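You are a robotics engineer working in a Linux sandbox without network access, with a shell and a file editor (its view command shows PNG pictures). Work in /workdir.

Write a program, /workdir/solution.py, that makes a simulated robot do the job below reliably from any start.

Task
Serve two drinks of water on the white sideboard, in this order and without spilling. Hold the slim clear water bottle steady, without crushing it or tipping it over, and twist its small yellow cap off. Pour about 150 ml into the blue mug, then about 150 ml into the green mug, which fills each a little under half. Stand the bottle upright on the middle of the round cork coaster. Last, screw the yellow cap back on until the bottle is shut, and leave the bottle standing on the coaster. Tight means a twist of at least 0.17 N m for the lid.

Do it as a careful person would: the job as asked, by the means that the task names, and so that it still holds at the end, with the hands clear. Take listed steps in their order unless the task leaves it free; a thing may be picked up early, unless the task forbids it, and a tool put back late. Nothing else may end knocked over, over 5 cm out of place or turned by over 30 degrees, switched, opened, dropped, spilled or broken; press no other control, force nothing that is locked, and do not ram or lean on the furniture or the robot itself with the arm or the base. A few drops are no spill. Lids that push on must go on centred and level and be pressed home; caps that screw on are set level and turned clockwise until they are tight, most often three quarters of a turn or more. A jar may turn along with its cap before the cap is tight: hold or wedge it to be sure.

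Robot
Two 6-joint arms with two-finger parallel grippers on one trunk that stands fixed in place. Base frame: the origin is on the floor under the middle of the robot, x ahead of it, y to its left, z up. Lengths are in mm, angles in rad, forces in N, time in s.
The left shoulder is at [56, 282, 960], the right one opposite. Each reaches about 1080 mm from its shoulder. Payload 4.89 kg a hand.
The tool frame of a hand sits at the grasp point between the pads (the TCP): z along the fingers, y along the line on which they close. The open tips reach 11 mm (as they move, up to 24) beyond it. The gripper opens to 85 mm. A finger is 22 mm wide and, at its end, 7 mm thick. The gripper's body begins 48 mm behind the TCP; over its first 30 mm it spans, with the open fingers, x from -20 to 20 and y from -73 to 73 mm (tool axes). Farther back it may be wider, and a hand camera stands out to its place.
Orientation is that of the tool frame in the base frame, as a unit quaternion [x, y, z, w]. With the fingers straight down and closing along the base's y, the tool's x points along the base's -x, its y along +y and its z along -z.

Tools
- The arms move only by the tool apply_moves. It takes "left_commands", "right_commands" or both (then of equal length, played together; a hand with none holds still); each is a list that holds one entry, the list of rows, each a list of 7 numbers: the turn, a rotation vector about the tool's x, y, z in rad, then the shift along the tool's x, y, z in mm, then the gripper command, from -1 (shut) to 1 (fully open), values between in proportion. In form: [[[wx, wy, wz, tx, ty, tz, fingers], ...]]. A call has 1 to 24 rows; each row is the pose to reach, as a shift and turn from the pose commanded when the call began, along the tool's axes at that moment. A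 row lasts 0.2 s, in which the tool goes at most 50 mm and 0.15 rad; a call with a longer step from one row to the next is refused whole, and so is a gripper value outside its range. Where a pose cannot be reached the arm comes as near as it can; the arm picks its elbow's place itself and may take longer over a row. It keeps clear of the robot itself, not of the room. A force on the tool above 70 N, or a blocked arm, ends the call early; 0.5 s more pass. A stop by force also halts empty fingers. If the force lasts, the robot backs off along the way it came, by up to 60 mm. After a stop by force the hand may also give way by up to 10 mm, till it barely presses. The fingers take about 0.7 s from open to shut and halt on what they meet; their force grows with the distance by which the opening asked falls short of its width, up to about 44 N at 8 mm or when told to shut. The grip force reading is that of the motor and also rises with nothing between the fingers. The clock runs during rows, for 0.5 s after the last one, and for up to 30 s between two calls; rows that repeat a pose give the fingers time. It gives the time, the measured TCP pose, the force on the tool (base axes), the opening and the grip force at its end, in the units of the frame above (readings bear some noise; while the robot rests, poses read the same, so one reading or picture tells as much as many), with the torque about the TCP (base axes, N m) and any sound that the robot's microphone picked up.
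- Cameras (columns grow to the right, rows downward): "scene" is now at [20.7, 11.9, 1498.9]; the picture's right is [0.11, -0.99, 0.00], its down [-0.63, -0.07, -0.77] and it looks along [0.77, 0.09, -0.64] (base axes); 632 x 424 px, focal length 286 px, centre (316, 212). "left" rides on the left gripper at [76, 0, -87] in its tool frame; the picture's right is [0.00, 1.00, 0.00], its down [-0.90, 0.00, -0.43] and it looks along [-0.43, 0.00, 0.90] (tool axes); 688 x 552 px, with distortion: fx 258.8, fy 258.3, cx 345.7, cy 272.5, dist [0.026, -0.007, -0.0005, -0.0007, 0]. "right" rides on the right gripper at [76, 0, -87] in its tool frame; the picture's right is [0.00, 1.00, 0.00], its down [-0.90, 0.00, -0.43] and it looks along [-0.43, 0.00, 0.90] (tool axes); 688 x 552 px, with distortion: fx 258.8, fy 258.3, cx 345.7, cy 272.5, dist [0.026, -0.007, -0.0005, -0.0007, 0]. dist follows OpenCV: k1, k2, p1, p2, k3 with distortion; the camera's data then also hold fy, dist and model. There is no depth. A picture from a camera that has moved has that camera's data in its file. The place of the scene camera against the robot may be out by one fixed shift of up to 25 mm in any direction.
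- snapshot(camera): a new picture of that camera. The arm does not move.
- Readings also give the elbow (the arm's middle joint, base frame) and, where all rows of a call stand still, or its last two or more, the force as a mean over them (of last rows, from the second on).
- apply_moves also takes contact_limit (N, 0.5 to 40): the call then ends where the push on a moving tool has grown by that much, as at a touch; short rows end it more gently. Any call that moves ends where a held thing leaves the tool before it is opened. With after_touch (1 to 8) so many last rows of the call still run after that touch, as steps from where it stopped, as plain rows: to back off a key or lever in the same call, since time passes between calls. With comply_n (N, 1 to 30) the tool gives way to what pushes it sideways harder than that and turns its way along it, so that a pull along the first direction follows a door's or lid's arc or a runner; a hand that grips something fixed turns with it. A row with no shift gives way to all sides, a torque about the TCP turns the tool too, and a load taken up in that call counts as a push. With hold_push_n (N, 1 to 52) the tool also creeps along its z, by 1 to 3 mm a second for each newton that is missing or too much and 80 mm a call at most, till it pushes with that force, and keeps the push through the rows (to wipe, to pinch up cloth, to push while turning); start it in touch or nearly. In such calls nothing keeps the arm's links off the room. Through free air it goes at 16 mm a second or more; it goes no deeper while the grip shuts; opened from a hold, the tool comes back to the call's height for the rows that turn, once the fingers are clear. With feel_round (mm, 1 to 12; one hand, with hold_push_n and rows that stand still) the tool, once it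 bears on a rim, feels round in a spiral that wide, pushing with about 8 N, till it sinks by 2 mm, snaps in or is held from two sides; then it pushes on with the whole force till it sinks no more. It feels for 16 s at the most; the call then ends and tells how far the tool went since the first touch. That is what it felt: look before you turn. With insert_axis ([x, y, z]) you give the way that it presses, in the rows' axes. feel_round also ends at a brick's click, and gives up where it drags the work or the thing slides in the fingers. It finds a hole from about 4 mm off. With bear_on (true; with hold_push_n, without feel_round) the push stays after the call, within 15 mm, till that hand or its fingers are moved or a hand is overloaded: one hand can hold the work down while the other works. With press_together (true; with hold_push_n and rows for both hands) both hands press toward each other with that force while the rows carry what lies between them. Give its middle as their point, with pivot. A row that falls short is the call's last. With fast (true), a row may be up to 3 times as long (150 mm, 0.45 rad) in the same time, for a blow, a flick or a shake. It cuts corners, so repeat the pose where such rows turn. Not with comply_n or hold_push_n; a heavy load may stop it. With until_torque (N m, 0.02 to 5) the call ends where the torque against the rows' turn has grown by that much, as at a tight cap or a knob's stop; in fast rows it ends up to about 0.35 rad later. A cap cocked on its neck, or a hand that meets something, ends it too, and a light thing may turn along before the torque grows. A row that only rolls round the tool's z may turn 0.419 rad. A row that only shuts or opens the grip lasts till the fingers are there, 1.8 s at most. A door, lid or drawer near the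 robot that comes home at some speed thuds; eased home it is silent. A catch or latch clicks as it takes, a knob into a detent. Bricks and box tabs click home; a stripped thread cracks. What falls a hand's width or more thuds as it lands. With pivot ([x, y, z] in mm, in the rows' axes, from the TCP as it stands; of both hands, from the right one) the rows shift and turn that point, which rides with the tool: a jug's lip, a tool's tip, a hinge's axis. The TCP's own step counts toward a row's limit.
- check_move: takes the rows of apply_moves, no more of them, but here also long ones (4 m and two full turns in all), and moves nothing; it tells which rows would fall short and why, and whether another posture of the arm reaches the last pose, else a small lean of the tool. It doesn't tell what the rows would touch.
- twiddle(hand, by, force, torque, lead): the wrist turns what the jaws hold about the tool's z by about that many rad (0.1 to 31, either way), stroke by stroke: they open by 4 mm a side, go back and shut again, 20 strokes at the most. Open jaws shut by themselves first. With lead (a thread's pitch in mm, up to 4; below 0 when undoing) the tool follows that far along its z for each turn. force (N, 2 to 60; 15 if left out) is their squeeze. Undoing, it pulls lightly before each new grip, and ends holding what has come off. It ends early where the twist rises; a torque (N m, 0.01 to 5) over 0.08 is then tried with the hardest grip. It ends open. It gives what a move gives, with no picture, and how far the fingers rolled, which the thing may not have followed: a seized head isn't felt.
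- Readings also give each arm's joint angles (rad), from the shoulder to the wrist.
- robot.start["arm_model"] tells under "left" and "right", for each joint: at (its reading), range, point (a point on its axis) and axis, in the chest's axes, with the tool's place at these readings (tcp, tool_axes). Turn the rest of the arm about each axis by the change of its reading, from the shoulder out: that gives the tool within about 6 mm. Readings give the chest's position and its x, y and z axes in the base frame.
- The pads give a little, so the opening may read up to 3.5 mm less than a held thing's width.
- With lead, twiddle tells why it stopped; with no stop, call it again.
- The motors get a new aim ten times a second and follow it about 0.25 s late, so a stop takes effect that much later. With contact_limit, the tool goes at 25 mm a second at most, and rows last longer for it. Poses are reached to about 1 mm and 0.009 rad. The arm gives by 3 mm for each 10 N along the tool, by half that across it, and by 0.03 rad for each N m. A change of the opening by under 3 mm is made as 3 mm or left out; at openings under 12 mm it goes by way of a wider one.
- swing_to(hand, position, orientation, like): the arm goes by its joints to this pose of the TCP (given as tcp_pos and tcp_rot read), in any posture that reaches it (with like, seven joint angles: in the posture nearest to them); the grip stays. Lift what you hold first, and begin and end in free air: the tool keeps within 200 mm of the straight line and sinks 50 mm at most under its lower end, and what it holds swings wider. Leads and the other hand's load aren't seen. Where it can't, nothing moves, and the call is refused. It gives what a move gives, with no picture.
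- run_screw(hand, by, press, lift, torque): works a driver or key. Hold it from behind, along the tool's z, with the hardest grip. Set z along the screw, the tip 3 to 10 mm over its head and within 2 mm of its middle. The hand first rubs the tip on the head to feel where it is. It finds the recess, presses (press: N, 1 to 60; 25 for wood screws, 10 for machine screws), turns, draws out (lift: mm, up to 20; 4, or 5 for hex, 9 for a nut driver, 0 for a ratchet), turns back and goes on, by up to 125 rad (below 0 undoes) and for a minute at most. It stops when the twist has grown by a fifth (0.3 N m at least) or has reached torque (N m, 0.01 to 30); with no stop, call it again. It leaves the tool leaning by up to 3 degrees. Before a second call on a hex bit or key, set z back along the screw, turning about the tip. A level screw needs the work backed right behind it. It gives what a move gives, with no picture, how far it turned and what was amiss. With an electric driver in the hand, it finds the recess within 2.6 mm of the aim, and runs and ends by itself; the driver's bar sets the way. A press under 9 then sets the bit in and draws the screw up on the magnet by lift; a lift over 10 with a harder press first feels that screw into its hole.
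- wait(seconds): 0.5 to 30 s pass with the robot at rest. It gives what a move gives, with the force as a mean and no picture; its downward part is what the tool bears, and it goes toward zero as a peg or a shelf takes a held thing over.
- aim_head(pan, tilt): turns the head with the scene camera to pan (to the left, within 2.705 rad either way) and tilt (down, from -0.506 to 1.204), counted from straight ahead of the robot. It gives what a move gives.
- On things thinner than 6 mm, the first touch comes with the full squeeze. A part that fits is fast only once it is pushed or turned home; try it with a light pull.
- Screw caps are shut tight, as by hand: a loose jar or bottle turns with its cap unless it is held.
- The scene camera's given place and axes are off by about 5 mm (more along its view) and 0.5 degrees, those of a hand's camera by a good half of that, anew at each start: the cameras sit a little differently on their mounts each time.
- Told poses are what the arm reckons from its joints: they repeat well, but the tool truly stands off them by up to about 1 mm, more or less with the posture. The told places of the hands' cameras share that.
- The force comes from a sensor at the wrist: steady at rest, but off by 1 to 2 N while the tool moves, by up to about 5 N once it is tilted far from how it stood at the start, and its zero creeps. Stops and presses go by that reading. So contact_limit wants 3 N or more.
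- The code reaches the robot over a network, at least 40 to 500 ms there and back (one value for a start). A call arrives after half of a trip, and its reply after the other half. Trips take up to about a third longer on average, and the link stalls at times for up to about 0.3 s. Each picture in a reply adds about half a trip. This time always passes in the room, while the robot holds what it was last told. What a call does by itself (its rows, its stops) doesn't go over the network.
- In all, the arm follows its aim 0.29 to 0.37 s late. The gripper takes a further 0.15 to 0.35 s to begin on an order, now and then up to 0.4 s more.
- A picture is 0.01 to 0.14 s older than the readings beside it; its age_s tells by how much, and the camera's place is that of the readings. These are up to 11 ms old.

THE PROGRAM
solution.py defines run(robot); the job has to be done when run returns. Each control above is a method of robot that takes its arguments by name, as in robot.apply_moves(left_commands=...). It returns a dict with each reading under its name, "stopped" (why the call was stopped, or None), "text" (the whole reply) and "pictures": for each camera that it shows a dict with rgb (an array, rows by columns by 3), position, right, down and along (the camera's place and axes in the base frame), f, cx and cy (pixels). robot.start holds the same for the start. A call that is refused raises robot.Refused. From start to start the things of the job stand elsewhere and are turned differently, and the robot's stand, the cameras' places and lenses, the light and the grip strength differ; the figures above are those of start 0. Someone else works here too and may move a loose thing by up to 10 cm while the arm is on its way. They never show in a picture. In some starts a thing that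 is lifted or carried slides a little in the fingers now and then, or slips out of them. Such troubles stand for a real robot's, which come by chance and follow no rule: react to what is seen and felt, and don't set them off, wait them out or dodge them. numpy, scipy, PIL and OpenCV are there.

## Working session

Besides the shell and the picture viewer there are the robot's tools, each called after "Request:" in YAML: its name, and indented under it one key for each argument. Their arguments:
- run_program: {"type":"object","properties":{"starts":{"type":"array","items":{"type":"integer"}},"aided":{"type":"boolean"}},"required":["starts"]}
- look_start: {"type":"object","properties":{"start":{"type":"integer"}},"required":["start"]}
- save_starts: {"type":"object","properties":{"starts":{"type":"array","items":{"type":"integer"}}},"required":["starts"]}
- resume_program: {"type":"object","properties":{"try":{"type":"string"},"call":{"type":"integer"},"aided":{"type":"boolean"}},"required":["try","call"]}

Start 0 reads:
t: 0.0
left_tcp_pos: [489.0, 274.2, 1228.2]
left_tcp_rot: [0.001, 1.0, 0.0, 0.001]
left_wrist_force: [0.0, 0.0, 0.0]
left_torque: [0.0, 0.0, 0.0]
left_finger_gap: 85.1
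left_grip_force: 0.1
left_joint angles: [0.026, -0.117, 0.0, 1.463, 1.346, 1.571, 0.024]
left_elbow: [10.0, 414.0, 1381.9]
right_tcp_pos: [530.1, -183.1, 1188.0]
right_tcp_rot: [0.0, 1.0, 0.0, 0.0]
right_wrist_force: [0.0, 0.0, 0.0]
right_torque: [0.0, 0.0, 0.0]
right_finger_gap: 85.1
right_grip_force: 0.1
right_joint angles: [0.209, 0.045, 0.0, 1.408, 1.456, 1.571, 0.209]
right_elbow: [78.0, -409.0, 1385.0]
chest position: [0.1, -0.2, 960.2]
chest axes: [[1.0, -0.0001, 0.0], [0.0001, 1.0, 0.0], [0.0, 0.0, 1.0]]
head pan, tilt: [0.112, 0.689]
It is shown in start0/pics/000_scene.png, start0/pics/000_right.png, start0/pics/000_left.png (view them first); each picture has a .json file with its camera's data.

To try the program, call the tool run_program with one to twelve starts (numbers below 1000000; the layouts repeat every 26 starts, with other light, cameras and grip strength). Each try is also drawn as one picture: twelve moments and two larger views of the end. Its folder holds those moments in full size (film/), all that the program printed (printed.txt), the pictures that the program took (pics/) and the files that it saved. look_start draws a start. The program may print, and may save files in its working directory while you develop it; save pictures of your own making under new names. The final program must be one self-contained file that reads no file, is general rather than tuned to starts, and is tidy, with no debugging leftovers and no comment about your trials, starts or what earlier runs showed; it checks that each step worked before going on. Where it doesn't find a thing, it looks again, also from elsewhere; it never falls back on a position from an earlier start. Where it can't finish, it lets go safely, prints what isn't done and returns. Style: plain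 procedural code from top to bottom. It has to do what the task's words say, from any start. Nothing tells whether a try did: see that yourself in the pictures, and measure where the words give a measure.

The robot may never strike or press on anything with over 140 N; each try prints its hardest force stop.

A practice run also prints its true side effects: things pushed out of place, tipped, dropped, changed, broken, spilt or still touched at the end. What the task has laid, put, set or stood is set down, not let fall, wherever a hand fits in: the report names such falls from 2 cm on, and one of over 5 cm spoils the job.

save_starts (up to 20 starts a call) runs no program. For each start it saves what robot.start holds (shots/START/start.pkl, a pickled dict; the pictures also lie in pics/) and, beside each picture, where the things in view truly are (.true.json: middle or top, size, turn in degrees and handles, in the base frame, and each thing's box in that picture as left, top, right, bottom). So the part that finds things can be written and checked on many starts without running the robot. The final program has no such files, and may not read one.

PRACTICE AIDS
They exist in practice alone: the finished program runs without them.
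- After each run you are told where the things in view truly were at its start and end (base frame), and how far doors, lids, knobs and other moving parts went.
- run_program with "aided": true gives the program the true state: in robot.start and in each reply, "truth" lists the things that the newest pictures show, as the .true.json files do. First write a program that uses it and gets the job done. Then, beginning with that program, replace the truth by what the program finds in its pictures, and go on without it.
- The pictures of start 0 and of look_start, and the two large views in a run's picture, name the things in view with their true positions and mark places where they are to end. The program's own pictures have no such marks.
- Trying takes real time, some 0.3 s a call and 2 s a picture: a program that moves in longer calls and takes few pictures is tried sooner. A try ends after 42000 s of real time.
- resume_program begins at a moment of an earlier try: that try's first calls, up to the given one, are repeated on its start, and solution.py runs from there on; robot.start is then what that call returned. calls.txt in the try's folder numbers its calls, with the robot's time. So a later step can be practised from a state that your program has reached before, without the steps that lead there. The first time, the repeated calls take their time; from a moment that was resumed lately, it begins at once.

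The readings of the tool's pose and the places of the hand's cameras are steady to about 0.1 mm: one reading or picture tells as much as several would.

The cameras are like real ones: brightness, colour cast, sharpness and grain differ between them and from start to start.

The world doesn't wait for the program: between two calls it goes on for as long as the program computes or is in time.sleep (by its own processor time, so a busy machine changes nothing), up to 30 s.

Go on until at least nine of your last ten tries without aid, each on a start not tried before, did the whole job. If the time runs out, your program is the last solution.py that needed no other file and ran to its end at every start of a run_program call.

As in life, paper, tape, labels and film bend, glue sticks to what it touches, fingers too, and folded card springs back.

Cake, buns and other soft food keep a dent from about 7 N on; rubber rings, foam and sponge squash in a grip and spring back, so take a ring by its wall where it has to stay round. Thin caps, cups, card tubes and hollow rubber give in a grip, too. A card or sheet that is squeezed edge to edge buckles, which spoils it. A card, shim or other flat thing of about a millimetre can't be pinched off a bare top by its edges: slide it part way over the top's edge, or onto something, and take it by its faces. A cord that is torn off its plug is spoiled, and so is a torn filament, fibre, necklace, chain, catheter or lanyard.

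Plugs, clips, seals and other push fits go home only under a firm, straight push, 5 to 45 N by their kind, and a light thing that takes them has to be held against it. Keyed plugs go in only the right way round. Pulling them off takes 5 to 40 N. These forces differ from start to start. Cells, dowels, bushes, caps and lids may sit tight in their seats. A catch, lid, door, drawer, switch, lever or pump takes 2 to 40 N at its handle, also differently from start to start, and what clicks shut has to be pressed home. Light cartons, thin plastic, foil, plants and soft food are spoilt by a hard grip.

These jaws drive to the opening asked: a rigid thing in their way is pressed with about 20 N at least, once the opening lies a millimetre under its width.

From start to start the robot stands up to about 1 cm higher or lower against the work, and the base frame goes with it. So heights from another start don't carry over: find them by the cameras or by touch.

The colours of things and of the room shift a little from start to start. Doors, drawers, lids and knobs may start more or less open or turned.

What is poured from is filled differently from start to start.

```bash
cd /workdir; ls -laR . | head -50; cat start0/pics/*.json; nproc; python3 -V
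```

```text
.:
total 16
drwxr-xr-x  4 agent agent 4096 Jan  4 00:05 .
drwxr-xr-x 22 root  root  4096 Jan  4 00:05 ..
drwxr-xr-x  2 agent agent 4096 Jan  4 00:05 pics
drwxr-xr-x  3 agent agent 4096 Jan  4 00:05 start0

./pics:
total 8
drwxr-xr-x 2 agent agent 4096 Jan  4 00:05 .
drwxr-xr-x 4 agent agent 4096 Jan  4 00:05 ..

./start0:
total 12
drwxr-xr-x 3 agent agent 4096 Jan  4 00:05 .
drwxr-xr-x 4 agent agent 4096 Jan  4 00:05 ..
drwxr-xr-x 2 agent agent 4096 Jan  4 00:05 pics

./start0/pics:
total 1108
drwxr-xr-x 2 agent agent   4096 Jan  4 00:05 .
drwxr-xr-x 3 agent agent   4096 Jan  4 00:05 ..
-rw-r--r-- 1 agent agent    273 Jan  1  1970 000_left.json
-rw-r--r-- 1 agent agent 376310 Jan  1  1970 000_left.png
-rw-r--r-- 1 agent agent    269 Jan  1  1970 000_right.json
-rw-r--r-- 1 agent agent 391738 Jan  1  1970 000_right.png
-rw-r--r-- 1 agent agent    193 Jan  1  1970 000_scene.json
-rw-r--r-- 1 agent agent 341287 Jan  1  1970 000_scene.png
{"position": [411.8, 275.1, 1315.4], "right": [0.0009, 1.0, -0.0006], "down": [0.9024, -0.0007, 0.4308], "along": [0.4308, -0.0009, -0.9024], "f": 258.8, "cx": 345.7, "cy": 272.5, "fy": 258.3, "dist": [0.026, -0.007, -0.0005, -0.0007, 0], "model": "radial", "age_s": 0.013}{"position": [452.2, -183.6, 1273.9], "right": [-0.0001, 1.0, 0.0003], "down": [0.9028, -0.0001, 0.43], "along": [0.43, 0.0002, -0.9028], "f": 258.8, "cx": 345.7, "cy": 272.5, "fy": 258.3, "dist": [0.026, -0.007, -0.0005, -0.0007, 0], "model": "radial", "age_s": 0.017}{"position": [20.7, 11.9, 1498.9], "right": [0.1115, -0.9938, 0.0], "down": [-0.6323, -0.0709, -0.7714], "along": [0.7666, 0.086, -0.6363], "f": 286.2, "cx": 316.0, "cy": 212.0, "age_s": 0.033}2
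Python 3.13.15
```

View /workdir/start0/pics/000_scene.png

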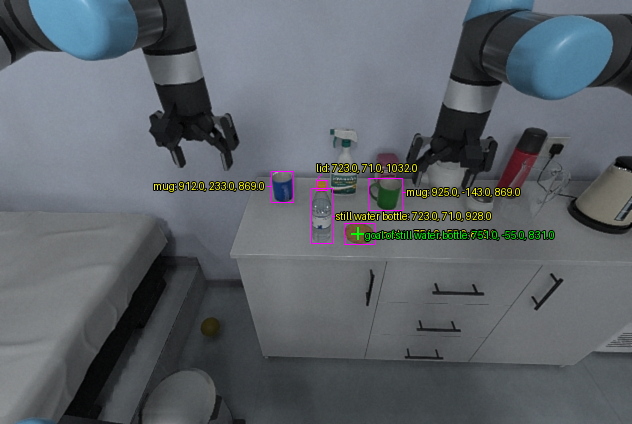

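View /workdir/start0/pics/000_right.png

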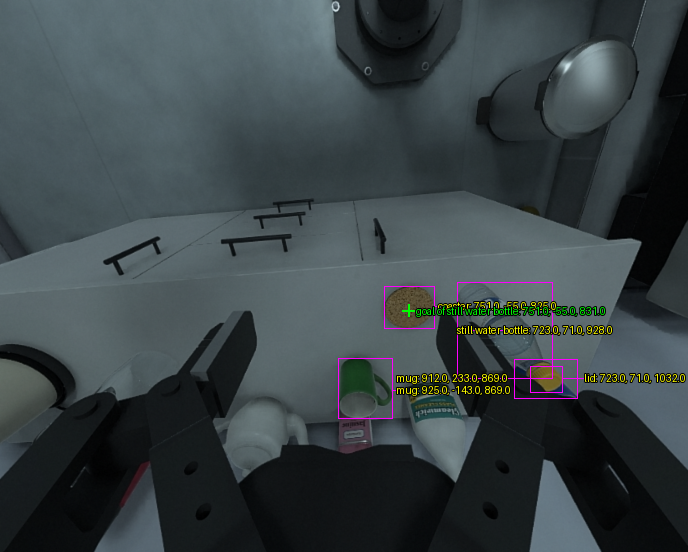

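View /workdir/start0/pics/000_left.png

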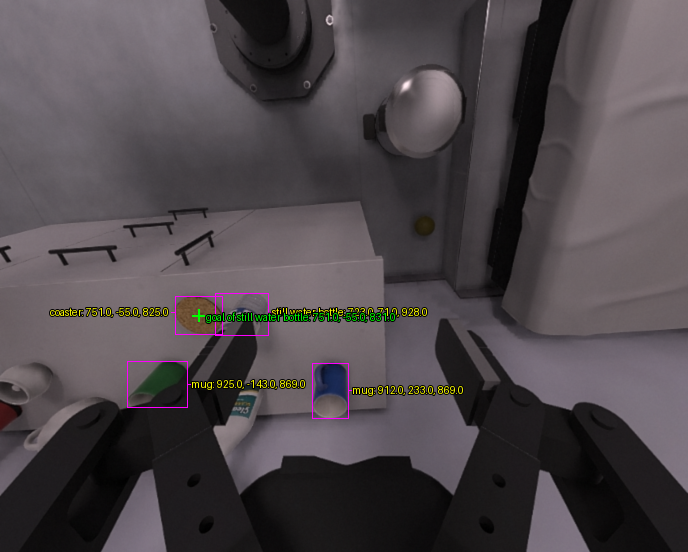

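Request:
save_starts:
  starts: [0,1,2,3,4,5,6,7,8,9,10,11,12,13,14,15,16,17,18,19]

```text
shots/0: start.pkl, pics/000_scene.true.json, pics/000_right.true.json, pics/000_left.true.json
shots/1: start.pkl, pics/000_scene.true.json, pics/000_right.true.json, pics/000_left.true.json
shots/2: start.pkl, pics/000_scene.true.json, pics/000_right.true.json, pics/000_left.true.json
shots/3: start.pkl, pics/000_scene.true.json, pics/000_right.true.json, pics/000_left.true.json
shots/4: start.pkl, pics/000_scene.true.json, pics/000_right.true.json, pics/000_left.true.json
shots/5: start.pkl, pics/000_scene.true.json, pics/000_right.true.json, pics/000_left.true.json
shots/6: start.pkl, pics/000_scene.true.json, pics/000_right.true.json, pics/000_left.true.json
shots/7: start.pkl, pics/000_scene.true.json, pics/000_right.true.json, pics/000_left.true.json
shots/8: start.pkl, pics/000_scene.true.json, pics/000_right.true.json, pics/000_left.true.json
shots/9: start.pkl, pics/000_scene.true.json, pics/000_right.true.json, pics/000_left.true.json
shots/10: start.pkl, pics/000_scene.true.json, pics/000_right.true.json, pics/000_left.true.json
shots/11: start.pkl, pics/000_scene.true.json, pics/000_right.true.json, pics/000_left.true.json
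shots/12: start.pkl, pics/000_scene.true.json, pics/000_right.true.json, pics/000_left.true.json
shots/13: start.pkl, pics/000_scene.true.json, pics/000_right.true.json, pics/000_left.true.json
shots/14: start.pkl, pics/000_scene.true.json, pics/000_right.true.json, pics/000_left.true.json
shots/15: start.pkl, pics/000_scene.true.json, pics/000_right.true.json, pics/000_left.true.json
shots/16: start.pkl, pics/000_scene.true.json, pics/000_right.true.json, pics/000_left.true.json
shots/17: start.pkl, pics/000_scene.true.json, pics/000_right.true.json, pics/000_left.true.json
shots/18: start.pkl, pics/000_scene.true.json, pics/000_right.true.json, pics/000_left.true.json
shots/19: start.pkl, pics/000_scene.true.json, pics/000_right.true.json, pics/000_left.true.json
```

Request:
save_starts:
  starts: [20,21,22,23,24,25,26,27,28,29,30,31,32,33,34,35,36,37,38,39]

```text
shots/20: start.pkl, pics/000_scene.true.json, pics/000_right.true.json, pics/000_left.true.json
shots/21: start.pkl, pics/000_scene.true.json, pics/000_right.true.json, pics/000_left.true.json
shots/22: start.pkl, pics/000_scene.true.json, pics/000_right.true.json, pics/000_left.true.json
shots/23: start.pkl, pics/000_scene.true.json, pics/000_right.true.json, pics/000_left.true.json
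shots/24: start.pkl, pics/000_scene.true.json, pics/000_right.true.json, pics/000_left.true.json
shots/25: start.pkl, pics/000_scene.true.json, pics/000_right.true.json, pics/000_left.true.json
shots/26: start.pkl, pics/000_scene.true.json, pics/000_right.true.json, pics/000_left.true.json
shots/27: start.pkl, pics/000_scene.true.json, pics/000_right.true.json, pics/000_left.true.json
shots/28: start.pkl, pics/000_scene.true.json, pics/000_right.true.json, pics/000_left.true.json
shots/29: start.pkl, pics/000_scene.true.json, pics/000_right.true.json, pics/000_left.true.json
shots/30: start.pkl, pics/000_scene.true.json, pics/000_right.true.json, pics/000_left.true.json
shots/31: start.pkl, pics/000_scene.true.json, pics/000_right.true.json, pics/000_left.true.json
shots/32: start.pkl, pics/000_scene.true.json, pics/000_right.true.json, pics/000_left.true.json
shots/33: start.pkl, pics/000_scene.true.json, pics/000_right.true.json, pics/000_left.true.json
shots/34: start.pkl, pics/000_scene.true.json, pics/000_right.true.json, pics/000_left.true.json
shots/35: start.pkl, pics/000_scene.true.json, pics/000_right.true.json, pics/000_left.true.json
shots/36: start.pkl, pics/000_scene.true.json, pics/000_right.true.json, pics/000_left.true.json
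shots/37: start.pkl, pics/000_scene.true.json, pics/000_right.true.json, pics/000_left.true.json
shots/38: start.pkl, pics/000_scene.true.json, pics/000_right.true.json, pics/000_left.true.json
shots/39: start.pkl, pics/000_scene.true.json, pics/000_right.true.json, pics/000_left.true.json
```

```bash
cd /workdir; cat shots/0/pics/000_scene.true.json; echo; python3 -c "
import pickle
d=pickle.load(open('shots/0/start.pkl','rb'))
for k,v in d.items():
    if k=='pictures':
        for c,p in v.items(): print(c,{a:(b if a!='rgb' else b.shape) for a,b in p.items()})
    else: print(k,repr(v))
"
python3 - <<'E'
import json
for s in range(40):
    t=json.load(open(f'/workdir/shots/{s}/pics/000_scene.true.json'))
    print(s,t if s==1 else '')
    if s>0: break
E
```

```text
{"time_s": 0.0, "things": [{"name": "still water bottle", "centre": [723.0, 71.0, 928.0], "size": [64.0, 64.0, 213.0], "yaw": 88.0, "tilt": 0, "foot_top_z": [822.0, 1035.0], "box": [311, 188, 332, 243]}, {"name": "mug", "centre": [912.0, 233.0, 869.0], "size": [116.0, 78.0, 95.0], "yaw": -156.0, "tilt": 0, "foot_top_z": [822.0, 917.0], "handles": [[863.0, 211.0, 877.0]], "box": [271, 171, 293, 202]}, {"name": "mug", "centre": [925.0, -143.0, 869.0], "size": [116.0, 78.0, 95.0], "yaw": 79.0, "tilt": 0, "foot_top_z": [822.0, 917.0], "handles": [[936.0, -90.0, 877.0]], "box": [368, 178, 402, 210]}, {"name": "coaster", "centre": [751.0, -55.0, 825.0], "size": [100.0, 100.0, 6.0], "yaw": -15.0, "tilt": 0, "foot_top_z": [822.0, 828.0], "box": [344, 223, 374, 244]}, {"name": "lid", "centre": [723.0, 71.0, 1032.0], "size": [32.0, 32.0, 13.0], "yaw": 88.0, "tilt": 0, "foot_top_z": [1025.0, 1038.0], "box": [316, 180, 327, 190]}]}
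stopped None
text 't: 0.0\nleft_tcp_pos: [489.0, 274.2, 1228.2]\nleft_tcp_rot: [0.001, 1.0, 0.0, 0.001]\nleft_wrist_force: [0.0, 0.0, 0.0]\nleft_torque: [0.0, 0.0, 0.0]\nleft_finger_gap: 85.1\nleft_grip_force: 0.1\nleft_joint angles: [0.026, -0.117, 0.0, 1.463, 1.346, 1.571, 0.024]\nleft_elbow: [10.0, 414.0, 1381.9]\nright_tcp_pos: [530.1, -183.1, 1188.0]\nright_tcp_rot: [0.0, 1.0, 0.0, 0.0]\nright_wrist_force: [0.0, 0.0, 0.0]\nright_torque: [0.0, 0.0, 0.0]\nright_finger_gap: 85.1\nright_grip_force: 0.1\nright_joint angles: [0.209, 0.045, 0.0, 1.408, 1.456, 1.571, 0.209]\nright_elbow: [78.0, -409.0, 1385.0]\nchest position: [0.1, -0.2, 960.2]\nchest axes: [[1.0, -0.0001, 0.0], [0.0001, 1.0, 0.0], [0.0, 0.0, 1.0]]\nhead pan, tilt: [0.112, 0.689]'
t 0.0
left_tcp_pos [489.0, 274.2, 1228.2]
left_tcp_rot [0.001, 1.0, 0.0, 0.001]
left_wrist_force [0.0, 0.0, 0.0]
left_torque [0.0, 0.0, 0.0]
left_finger_gap 85.1
left_grip_force 0.1
left_joint angles [0.026, -0.117, 0.0, 1.463, 1.346, 1.571, 0.024]
left_elbow [10.0, 414.0, 1381.9]
right_tcp_pos [530.1, -183.1, 1188.0]
right_tcp_rot [0.0, 1.0, 0.0, 0.0]
right_wrist_force [0.0, 0.0, 0.0]
right_torque [0.0, 0.0, 0.0]
right_finger_gap 85.1
right_grip_force 0.1
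right_joint angles [0.209, 0.045, 0.0, 1.408, 1.456, 1.571, 0.209]
right_elbow [78.0, -409.0, 1385.0]
chest position [0.1, -0.2, 960.2]
chest axes [[1.0, -0.0001, 0.0], [0.0001, 1.0, 0.0], [0.0, 0.0, 1.0]]
head pan, tilt [0.112, 0.689]
scene {'position': array([  20.7,   11.9, 1498.9]), 'right': array([ 0.1115, -0.9938,  0.    ]), 'down': array([-0.6323, -0.0709, -0.7714]), 'along': array([ 0.7666,  0.086 , -0.6363]), 'f': 286.2, 'cx': 316.0, 'cy': 212.0, 'age_s': 0.033, 'rgb': (424, 632, 3)}
right {'position': array([ 452.2, -183.6, 1273.9]), 'right': array([-1.e-04,  1.e+00,  3.e-04]), 'down': array([ 9.028e-01, -1.000e-04,  4.300e-01]), 'along': array([ 4.300e-01,  2.000e-04, -9.028e-01]), 'f': 258.8, 'cx': 345.7, 'cy': 272.5, 'fy': 258.3, 'dist': array([ 0.026 , -0.007 , -0.0005, -0.0007,  0.    ]), 'model': 'radial', 'age_s': 0.017, 'rgb': (552, 688, 3)}
left {'position': array([ 411.8,  275.1, 1315.4]), 'right': array([ 9.e-04,  1.e+00, -6.e-04]), 'down': array([ 9.024e-01, -7.000e-04,  4.308e-01]), 'along': array([ 4.308e-01, -9.000e-04, -9.024e-01]), 'f': 258.8, 'cx': 345.7, 'cy': 272.5, 'fy': 258.3, 'dist': array([ 0.026 , -0.007 , -0.0005, -0.0007,  0.    ]), 'model': 'radial', 'age_s': 0.013, 'rgb': (552, 688, 3)}
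arm_model {'left': {'at': [0.0267, -0.11746, 0.0, 1.46189, 1.34565, 1.57027, 0.02513], 'range': [[-2.96706, 2.96706], [-1.65806, 1.95477], [0.0, 0.0], [0.03491, 2.86234], [-1.15192, 4.76475], [-2.96706, 2.96706], [-3.05433, 3.05433]], 'point': [[60.0, 420.0, 0.0], [56.3, 282.0, 0.0], [56.3, 282.0, 0.0], [10.0, 414.3, 422.1], [391.9, 404.2, 510.1], [388.5, 277.2, 510.1], [488.6, 274.5, 410.2]], 'axis': [[0.0, 0.0, -1.0], [0.0266, 0.9996, 0.0], [0.0, 0.0, 0.0], [0.0266, 0.9996, 0.0], [-0.0266, -0.9996, 0.0], [0.9996, -0.0266, 0.0013], [-0.0013, 0.0005, 1.0]], 'slides': [False, False, False, False, False, False, False], 'tcp': [488.7, 274.4, 268.2], 'tool_axes': [[-1.0, 0.0015, -0.0013], [0.0015, 1.0, -0.0005], [0.0013, -0.0005, -1.0]]}, 'right': {'at': [0.20979, 0.0459, 0.0, 1.409, 1.45508, 1.57062, 0.20961], 'range': [[-2.96706, 2.96706], [-1.65806, 1.95477], [0.0, 0.0], [0.03491, 2.86234], [-1.15192, 4.76475], [-2.96706, 2.96706], [-3.05433, 3.05433]], 'point': [[60.0, -420.0, 0.0], [31.3, -285.0, 0.0], [31.3, -285.0, 0.0], [77.6, -409.1, 424.6], [458.5, -328.0, 469.9], [432.0, -203.8, 469.9], [529.9, -183.0, 369.9]], 'axis': [[0.0, 0.0, 1.0], [-0.2082, 0.9781, 0.0], [0.0, 0.0, 0.0], [-0.2082, 0.9781, 0.0], [0.2082, -0.9781, 0.0], [-0.9781, -0.2082, -0.0002], [0.0001, 0.0002, -1.0]], 'slides': [False, False, False, False, False, False, False], 'tcp': [529.9, -183.0, 227.8], 'tool_axes': [[-1.0, 0.0, -0.0001], [0.0, 1.0, 0.0002], [0.0001, 0.0002, -1.0]]}}
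0 
1 {'time_s': 0.0, 'things': [{'name': 'still water bottle', 'centre': [603.0, 347.0, 931.0], 'size': [64.0, 64.0, 213.0], 'yaw': 160.0, 'tilt': 0, 'foot_top_z': [824.0, 1037.0], 'box': [265, 184, 288, 236]}, {'name': 'mug', 'centre': [639.0, 191.0, 872.0], 'size': [116.0, 78.0, 95.0], 'yaw': 35.0, 'tilt': 0, 'foot_top_z': [824.0, 919.0], 'handles': [[683.0, 222.0, 880.0]], 'box': [315, 206, 340, 243]}, {'name': 'mug', 'centre': [818.0, 80.0, 872.0], 'size': [116.0, 78.0, 95.0], 'yaw': -125.0, 'tilt': 0, 'foot_top_z': [824.0, 919.0], 'handles': [[788.0, 36.0, 880.0]], 'box': [351, 177, 378, 209]}, {'name': 'coaster', 'centre': [685.0, -148.0, 827.0], 'size': [100.0, 100.0, 6.0], 'yaw': -13.0, 'tilt': 0, 'foot_top_z': [824.0, 830.0], 'box': [410, 231, 442, 254]}, {'name': 'lid', 'centre': [603.0, 347.0, 1034.0], 'size': [32.0, 32.0, 13.0], 'yaw': 160.0, 'tilt': 0, 'foot_top_z': [1028.0, 1041.0], 'box': [267, 177, 278, 186]}]}
```

```bash
cd /workdir; python3 - <<'E'
import json,pickle
from PIL import Image
for s in range(40):
    t=json.load(open(f'/workdir/shots/{s}/pics/000_scene.true.json'))
    d=pickle.load(open(f'shots/{s}/start.pkl','rb'))
    print(s,' | '.join(f"{x['name'][:5]} {[int(a) for a in x['centre']]}"+(f" y{int(x['yaw'])}" if x['name']=='mug' else '')+ (f" {x['size']}" if x['size'] not in ([64,64,213],[116,78,95],[100,100,6],[32,32,13]) else '') for x in t['things']), d['head pan, tilt'], d['left_tcp_pos'],d['right_tcp_pos'])
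for k in range(3):
    im=Image.new('RGB',(632*3,424*3))
    for i in range(9):
        im.paste(Image.fromarray(pickle.load(open(f'shots/{k*9+i}/start.pkl','rb'))['pictures']['scene']['rgb']),(632*(i%3),424*(i//3)))
    im.save(f'/tmp/m{k}.png')
E
```

```text
0 still [723, 71, 928] | mug [912, 233, 869] y-156 | mug [925, -143, 869] y79 | coast [751, -55, 825] | lid [723, 71, 1032] [0.112, 0.689] [489.0, 274.2, 1228.2] [530.1, -183.1, 1188.0]
1 still [603, 347, 931] | mug [639, 191, 872] y35 | mug [818, 80, 872] y-125 | coast [685, -148, 827] | lid [603, 347, 1034] [0.274, 0.738] [503.6, 375.4, 1227.3] [386.8, -39.4, 1264.0]
2 still [903, 265, 926] | mug [1020, 174, 867] y-68 | mug [771, -20, 867] y-31 | coast [839, -270, 822] [0.152, 0.747] [421.0, 218.9, 1253.9] [571.6, -209.6, 1165.4]
3 still [801, 274, 919] | mug [900, 113, 860] y110 | mug [781, -152, 860] y-69 | coast [670, -291, 815] | lid [801, 274, 1022] [-0.098, 0.531] [585.9, 259.9, 1170.1] [462.3, -105.7, 1168.1]
4 still [687, 302, 920] | mug [863, 37, 861] y-144 | mug [951, 237, 861] y83 | coast [797, -117, 817] | lid [687, 302, 1024] [0.108, 0.763] [481.7, 286.4, 1250.2] [382.2, -63.7, 1264.0]
5 still [843, 288, 921] | mug [724, 3, 862] y111 | mug [867, 89, 862] y55 | coast [766, -316, 818] | lid [843, 288, 1025] [-0.082, 0.553] [479.2, 291.0, 1218.0] [463.7, -98.7, 1159.9]
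6 still [966, 192, 919] | mug [1045, 42, 860] y-31 | mug [768, -333, 860] y-11 | coast [891, -117, 815] [-0.065, 0.468] [484.7, 281.6, 1175.3] [507.5, -237.4, 1173.5]
7 still [867, 362, 919] | mug [993, 221, 860] y72 | mug [753, 162, 860] y21 | coast [816, -171, 816] | lid [867, 362, 1023] [0.017, 0.703] [456.4, 325.0, 1205.2] [466.9, -81.7, 1200.6]
8 still [863, 173, 921] | mug [833, 282, 862] y-176 | mug [707, -38, 862] y102 | coast [711, -242, 818] [0.037, 0.62] [410.8, 236.2, 1257.7] [521.2, -206.3, 1167.1]
9 still [731, 211, 919] | mug [962, -19, 860] y5 | mug [807, -91, 860] y9 | coast [656, -410, 816] | lid [731, 211, 1023] [-0.087, 0.744] [543.6, 284.4, 1164.8] [449.0, -152.9, 1245.2]
10 still [973, 284, 918] | mug [965, 139, 859] y-155 | mug [693, -1, 859] y109 | coast [774, -261, 815] [-0.173, 0.778] [426.8, 208.2, 1249.8] [451.5, -145.9, 1192.1]
11 still [799, 325, 926] | mug [971, 262, 867] y-42 | mug [765, -20, 867] y-98 | coast [729, -249, 822] | lid [799, 325, 1029] [0.169, 0.66] [475.9, 296.7, 1228.9] [456.6, -128.1, 1228.1]
12 still [930, 0, 932] | mug [798, -79, 873] y177 | mug [766, -243, 873] y33 | coast [643, -565, 829] [-0.429, 0.848] [368.9, 121.6, 1256.5] [410.5, -237.0, 1272.7]
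13 still [876, 370, 924] | mug [711, 351, 865] y-12 | mug [828, 28, 865] y-157 | coast [772, -280, 820] | lid [876, 370, 1027] [0.134, 0.784] [586.0, 458.8, 1169.8] [385.8, -38.7, 1193.6]
14 still [914, 91, 934] | mug [736, 115, 875] y-168 | mug [820, -108, 875] y0 | coast [789, -217, 831] [0.176, 0.719] [414.6, 230.5, 1267.5] [524.9, -197.6, 1190.4]
15 still [893, 354, 932] | mug [744, 26, 873] y5 | mug [872, -118, 873] y2 | coast [798, -251, 828] [0.075, 0.597] [490.3, 271.8, 1227.1] [465.8, -90.0, 1197.4]
16 still [747, 296, 921] | mug [865, 138, 862] y144 | mug [731, 15, 862] y100 | coast [744, -178, 817] | lid [747, 296, 1024] [0.115, 0.719] [537.5, 417.7, 1232.1] [453.3, -140.5, 1190.1]
17 still [685, 441, 935] | mug [803, 301, 876] y-168 | mug [790, 140, 876] y-131 | coast [868, -11, 831] | lid [685, 441, 1038] [0.091, 0.592] [481.9, 569.0, 1244.2] [386.6, -31.0, 1230.1]
18 still [634, 148, 917] | mug [675, -48, 858] y-32 | mug [848, 34, 858] y66 | coast [760, -198, 814] | lid [634, 149, 1021] [0.047, 0.723] [429.0, 202.2, 1244.9] [531.1, -178.2, 1165.9]
19 still [720, 110, 918] | mug [874, 57, 859] y-123 | mug [856, -193, 859] y88 | coast [721, -91, 815] | lid [720, 110, 1022] [-0.075, 0.686] [498.7, 256.1, 1197.3] [510.8, -230.8, 1200.3]
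20 still [838, 118, 934] | mug [1028, 167, 875] y-28 | mug [757, -208, 875] y59 | coast [730, -19, 830] | lid [838, 118, 1037] [-0.159, 0.75] [440.2, 177.2, 1227.9] [521.8, -204.1, 1201.4]
21 still [1013, 306, 934] | mug [877, 117, 875] y110 | mug [873, -98, 875] y68 | coast [718, 12, 831] [0.04, 0.463] [491.0, 271.7, 1224.3] [454.4, -136.7, 1196.0]
22 still [923, 257, 921] | mug [784, 135, 862] y-27 | mug [776, -34, 862] y-135 | coast [822, -215, 817] | lid [923, 257, 1024] [-0.033, 0.595] [569.8, 344.9, 1188.2] [372.7, -108.0, 1238.4]
23 still [733, 276, 925] | mug [809, 70, 866] y34 | mug [808, -81, 866] y80 | coast [837, -390, 821] | lid [733, 276, 1028] [0.049, 0.595] [494.3, 264.4, 1241.5] [563.5, -211.9, 1163.7]
24 still [672, 195, 927] | mug [807, -45, 868] y-81 | mug [697, 38, 868] y99 | coast [710, -270, 824] | lid [672, 195, 1031] [0.016, 0.829] [511.7, 228.2, 1172.1] [515.8, -220.0, 1165.8]
25 still [967, 196, 935] | mug [698, -29, 876] y8 | mug [843, -323, 876] y72 | coast [689, -356, 832] [-0.227, 0.731] [379.5, 610.0, 1203.4] [442.2, -171.6, 1214.7]
26 still [723, 71, 931] | mug [912, 233, 872] y-156 | mug [925, -143, 872] y79 | coast [751, -55, 828] | lid [723, 71, 1035] [-0.047, 0.764] [483.4, 284.6, 1211.9] [530.5, -181.2, 1189.3]
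27 still [603, 347, 932] | mug [639, 191, 873] y35 | mug [818, 80, 873] y-125 | coast [685, -148, 829] | lid [603, 347, 1036] [0.192, 0.597] [486.9, 413.5, 1226.4] [388.3, -5.3, 1191.2]
28 still [903, 265, 927] | mug [1020, 174, 868] y-68 | mug [771, -20, 868] y-31 | coast [839, -270, 823] [-0.169, 0.665] [479.7, 290.3, 1232.0] [467.0, -82.6, 1195.5]
29 still [800, 274, 935] | mug [900, 114, 876] y110 | mug [781, -152, 876] y-69 | coast [670, -291, 831] | lid [800, 274, 1038] [0.197, 0.661] [418.8, 223.7, 1255.0] [373.6, -103.5, 1265.4]
30 still [687, 302, 921] | mug [863, 37, 862] y-144 | mug [951, 237, 862] y83 | coast [797, -117, 818] | lid [687, 302, 1025] [0.26, 0.494] [473.0, 301.2, 1257.6] [472.5, -45.9, 1169.1]
31 still [843, 288, 929] | mug [724, 3, 870] y111 | mug [867, 89, 870] y55 | coast [766, -316, 826] | lid [843, 288, 1033] [0.014, 0.489] [495.2, 263.4, 1229.4] [449.4, -152.1, 1220.8]
32 still [966, 192, 918] | mug [1045, 42, 859] y-31 | mug [768, -333, 859] y-11 | coast [891, -117, 814] [-0.197, 0.812] [442.3, 171.0, 1234.5] [528.0, -188.1, 1157.7]
33 still [867, 362, 923] | mug [993, 221, 864] y72 | mug [753, 162, 864] y21 | coast [816, -171, 819] | lid [867, 362, 1026] [0.258, 0.648] [530.9, 470.6, 1232.2] [462.0, -106.6, 1162.2]
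34 still [863, 173, 929] | mug [833, 283, 870] y-176 | mug [707, -38, 870] y102 | coast [711, -242, 825] | lid [863, 173, 1032] [0.058, 0.735] [470.5, 305.7, 1201.2] [373.5, -105.2, 1248.7]
35 still [731, 211, 921] | mug [962, -19, 862] y5 | mug [807, -91, 862] y9 | coast [656, -410, 817] | lid [731, 211, 1024] [-0.129, 0.831] [514.8, 221.7, 1212.6] [505.2, -242.6, 1168.2]
36 still [973, 284, 918] | mug [965, 139, 859] y-155 | mug [693, -1, 859] y109 | coast [774, -261, 815] [-0.215, 0.599] [451.8, 330.9, 1179.2] [537.1, -161.3, 1181.7]
37 still [799, 325, 925] | mug [971, 262, 866] y-42 | mug [765, -20, 866] y-98 | coast [729, -249, 822] | lid [799, 325, 1029] [0.033, 0.606] [429.4, 359.2, 1217.1] [383.5, -58.3, 1245.0]
38 still [930, 1, 919] | mug [798, -79, 860] y177 | mug [766, -243, 860] y33 | coast [643, -565, 816] [-0.354, 0.691] [462.9, 102.9, 1168.4] [474.5, -298.2, 1188.0]
39 still [876, 370, 933] | mug [711, 351, 874] y-12 | mug [828, 28, 874] y-156 | coast [772, -279, 829] | lid [876, 370, 1036] [0.007, 0.721] [510.2, 413.1, 1178.0] [381.5, -69.2, 1273.6]
```

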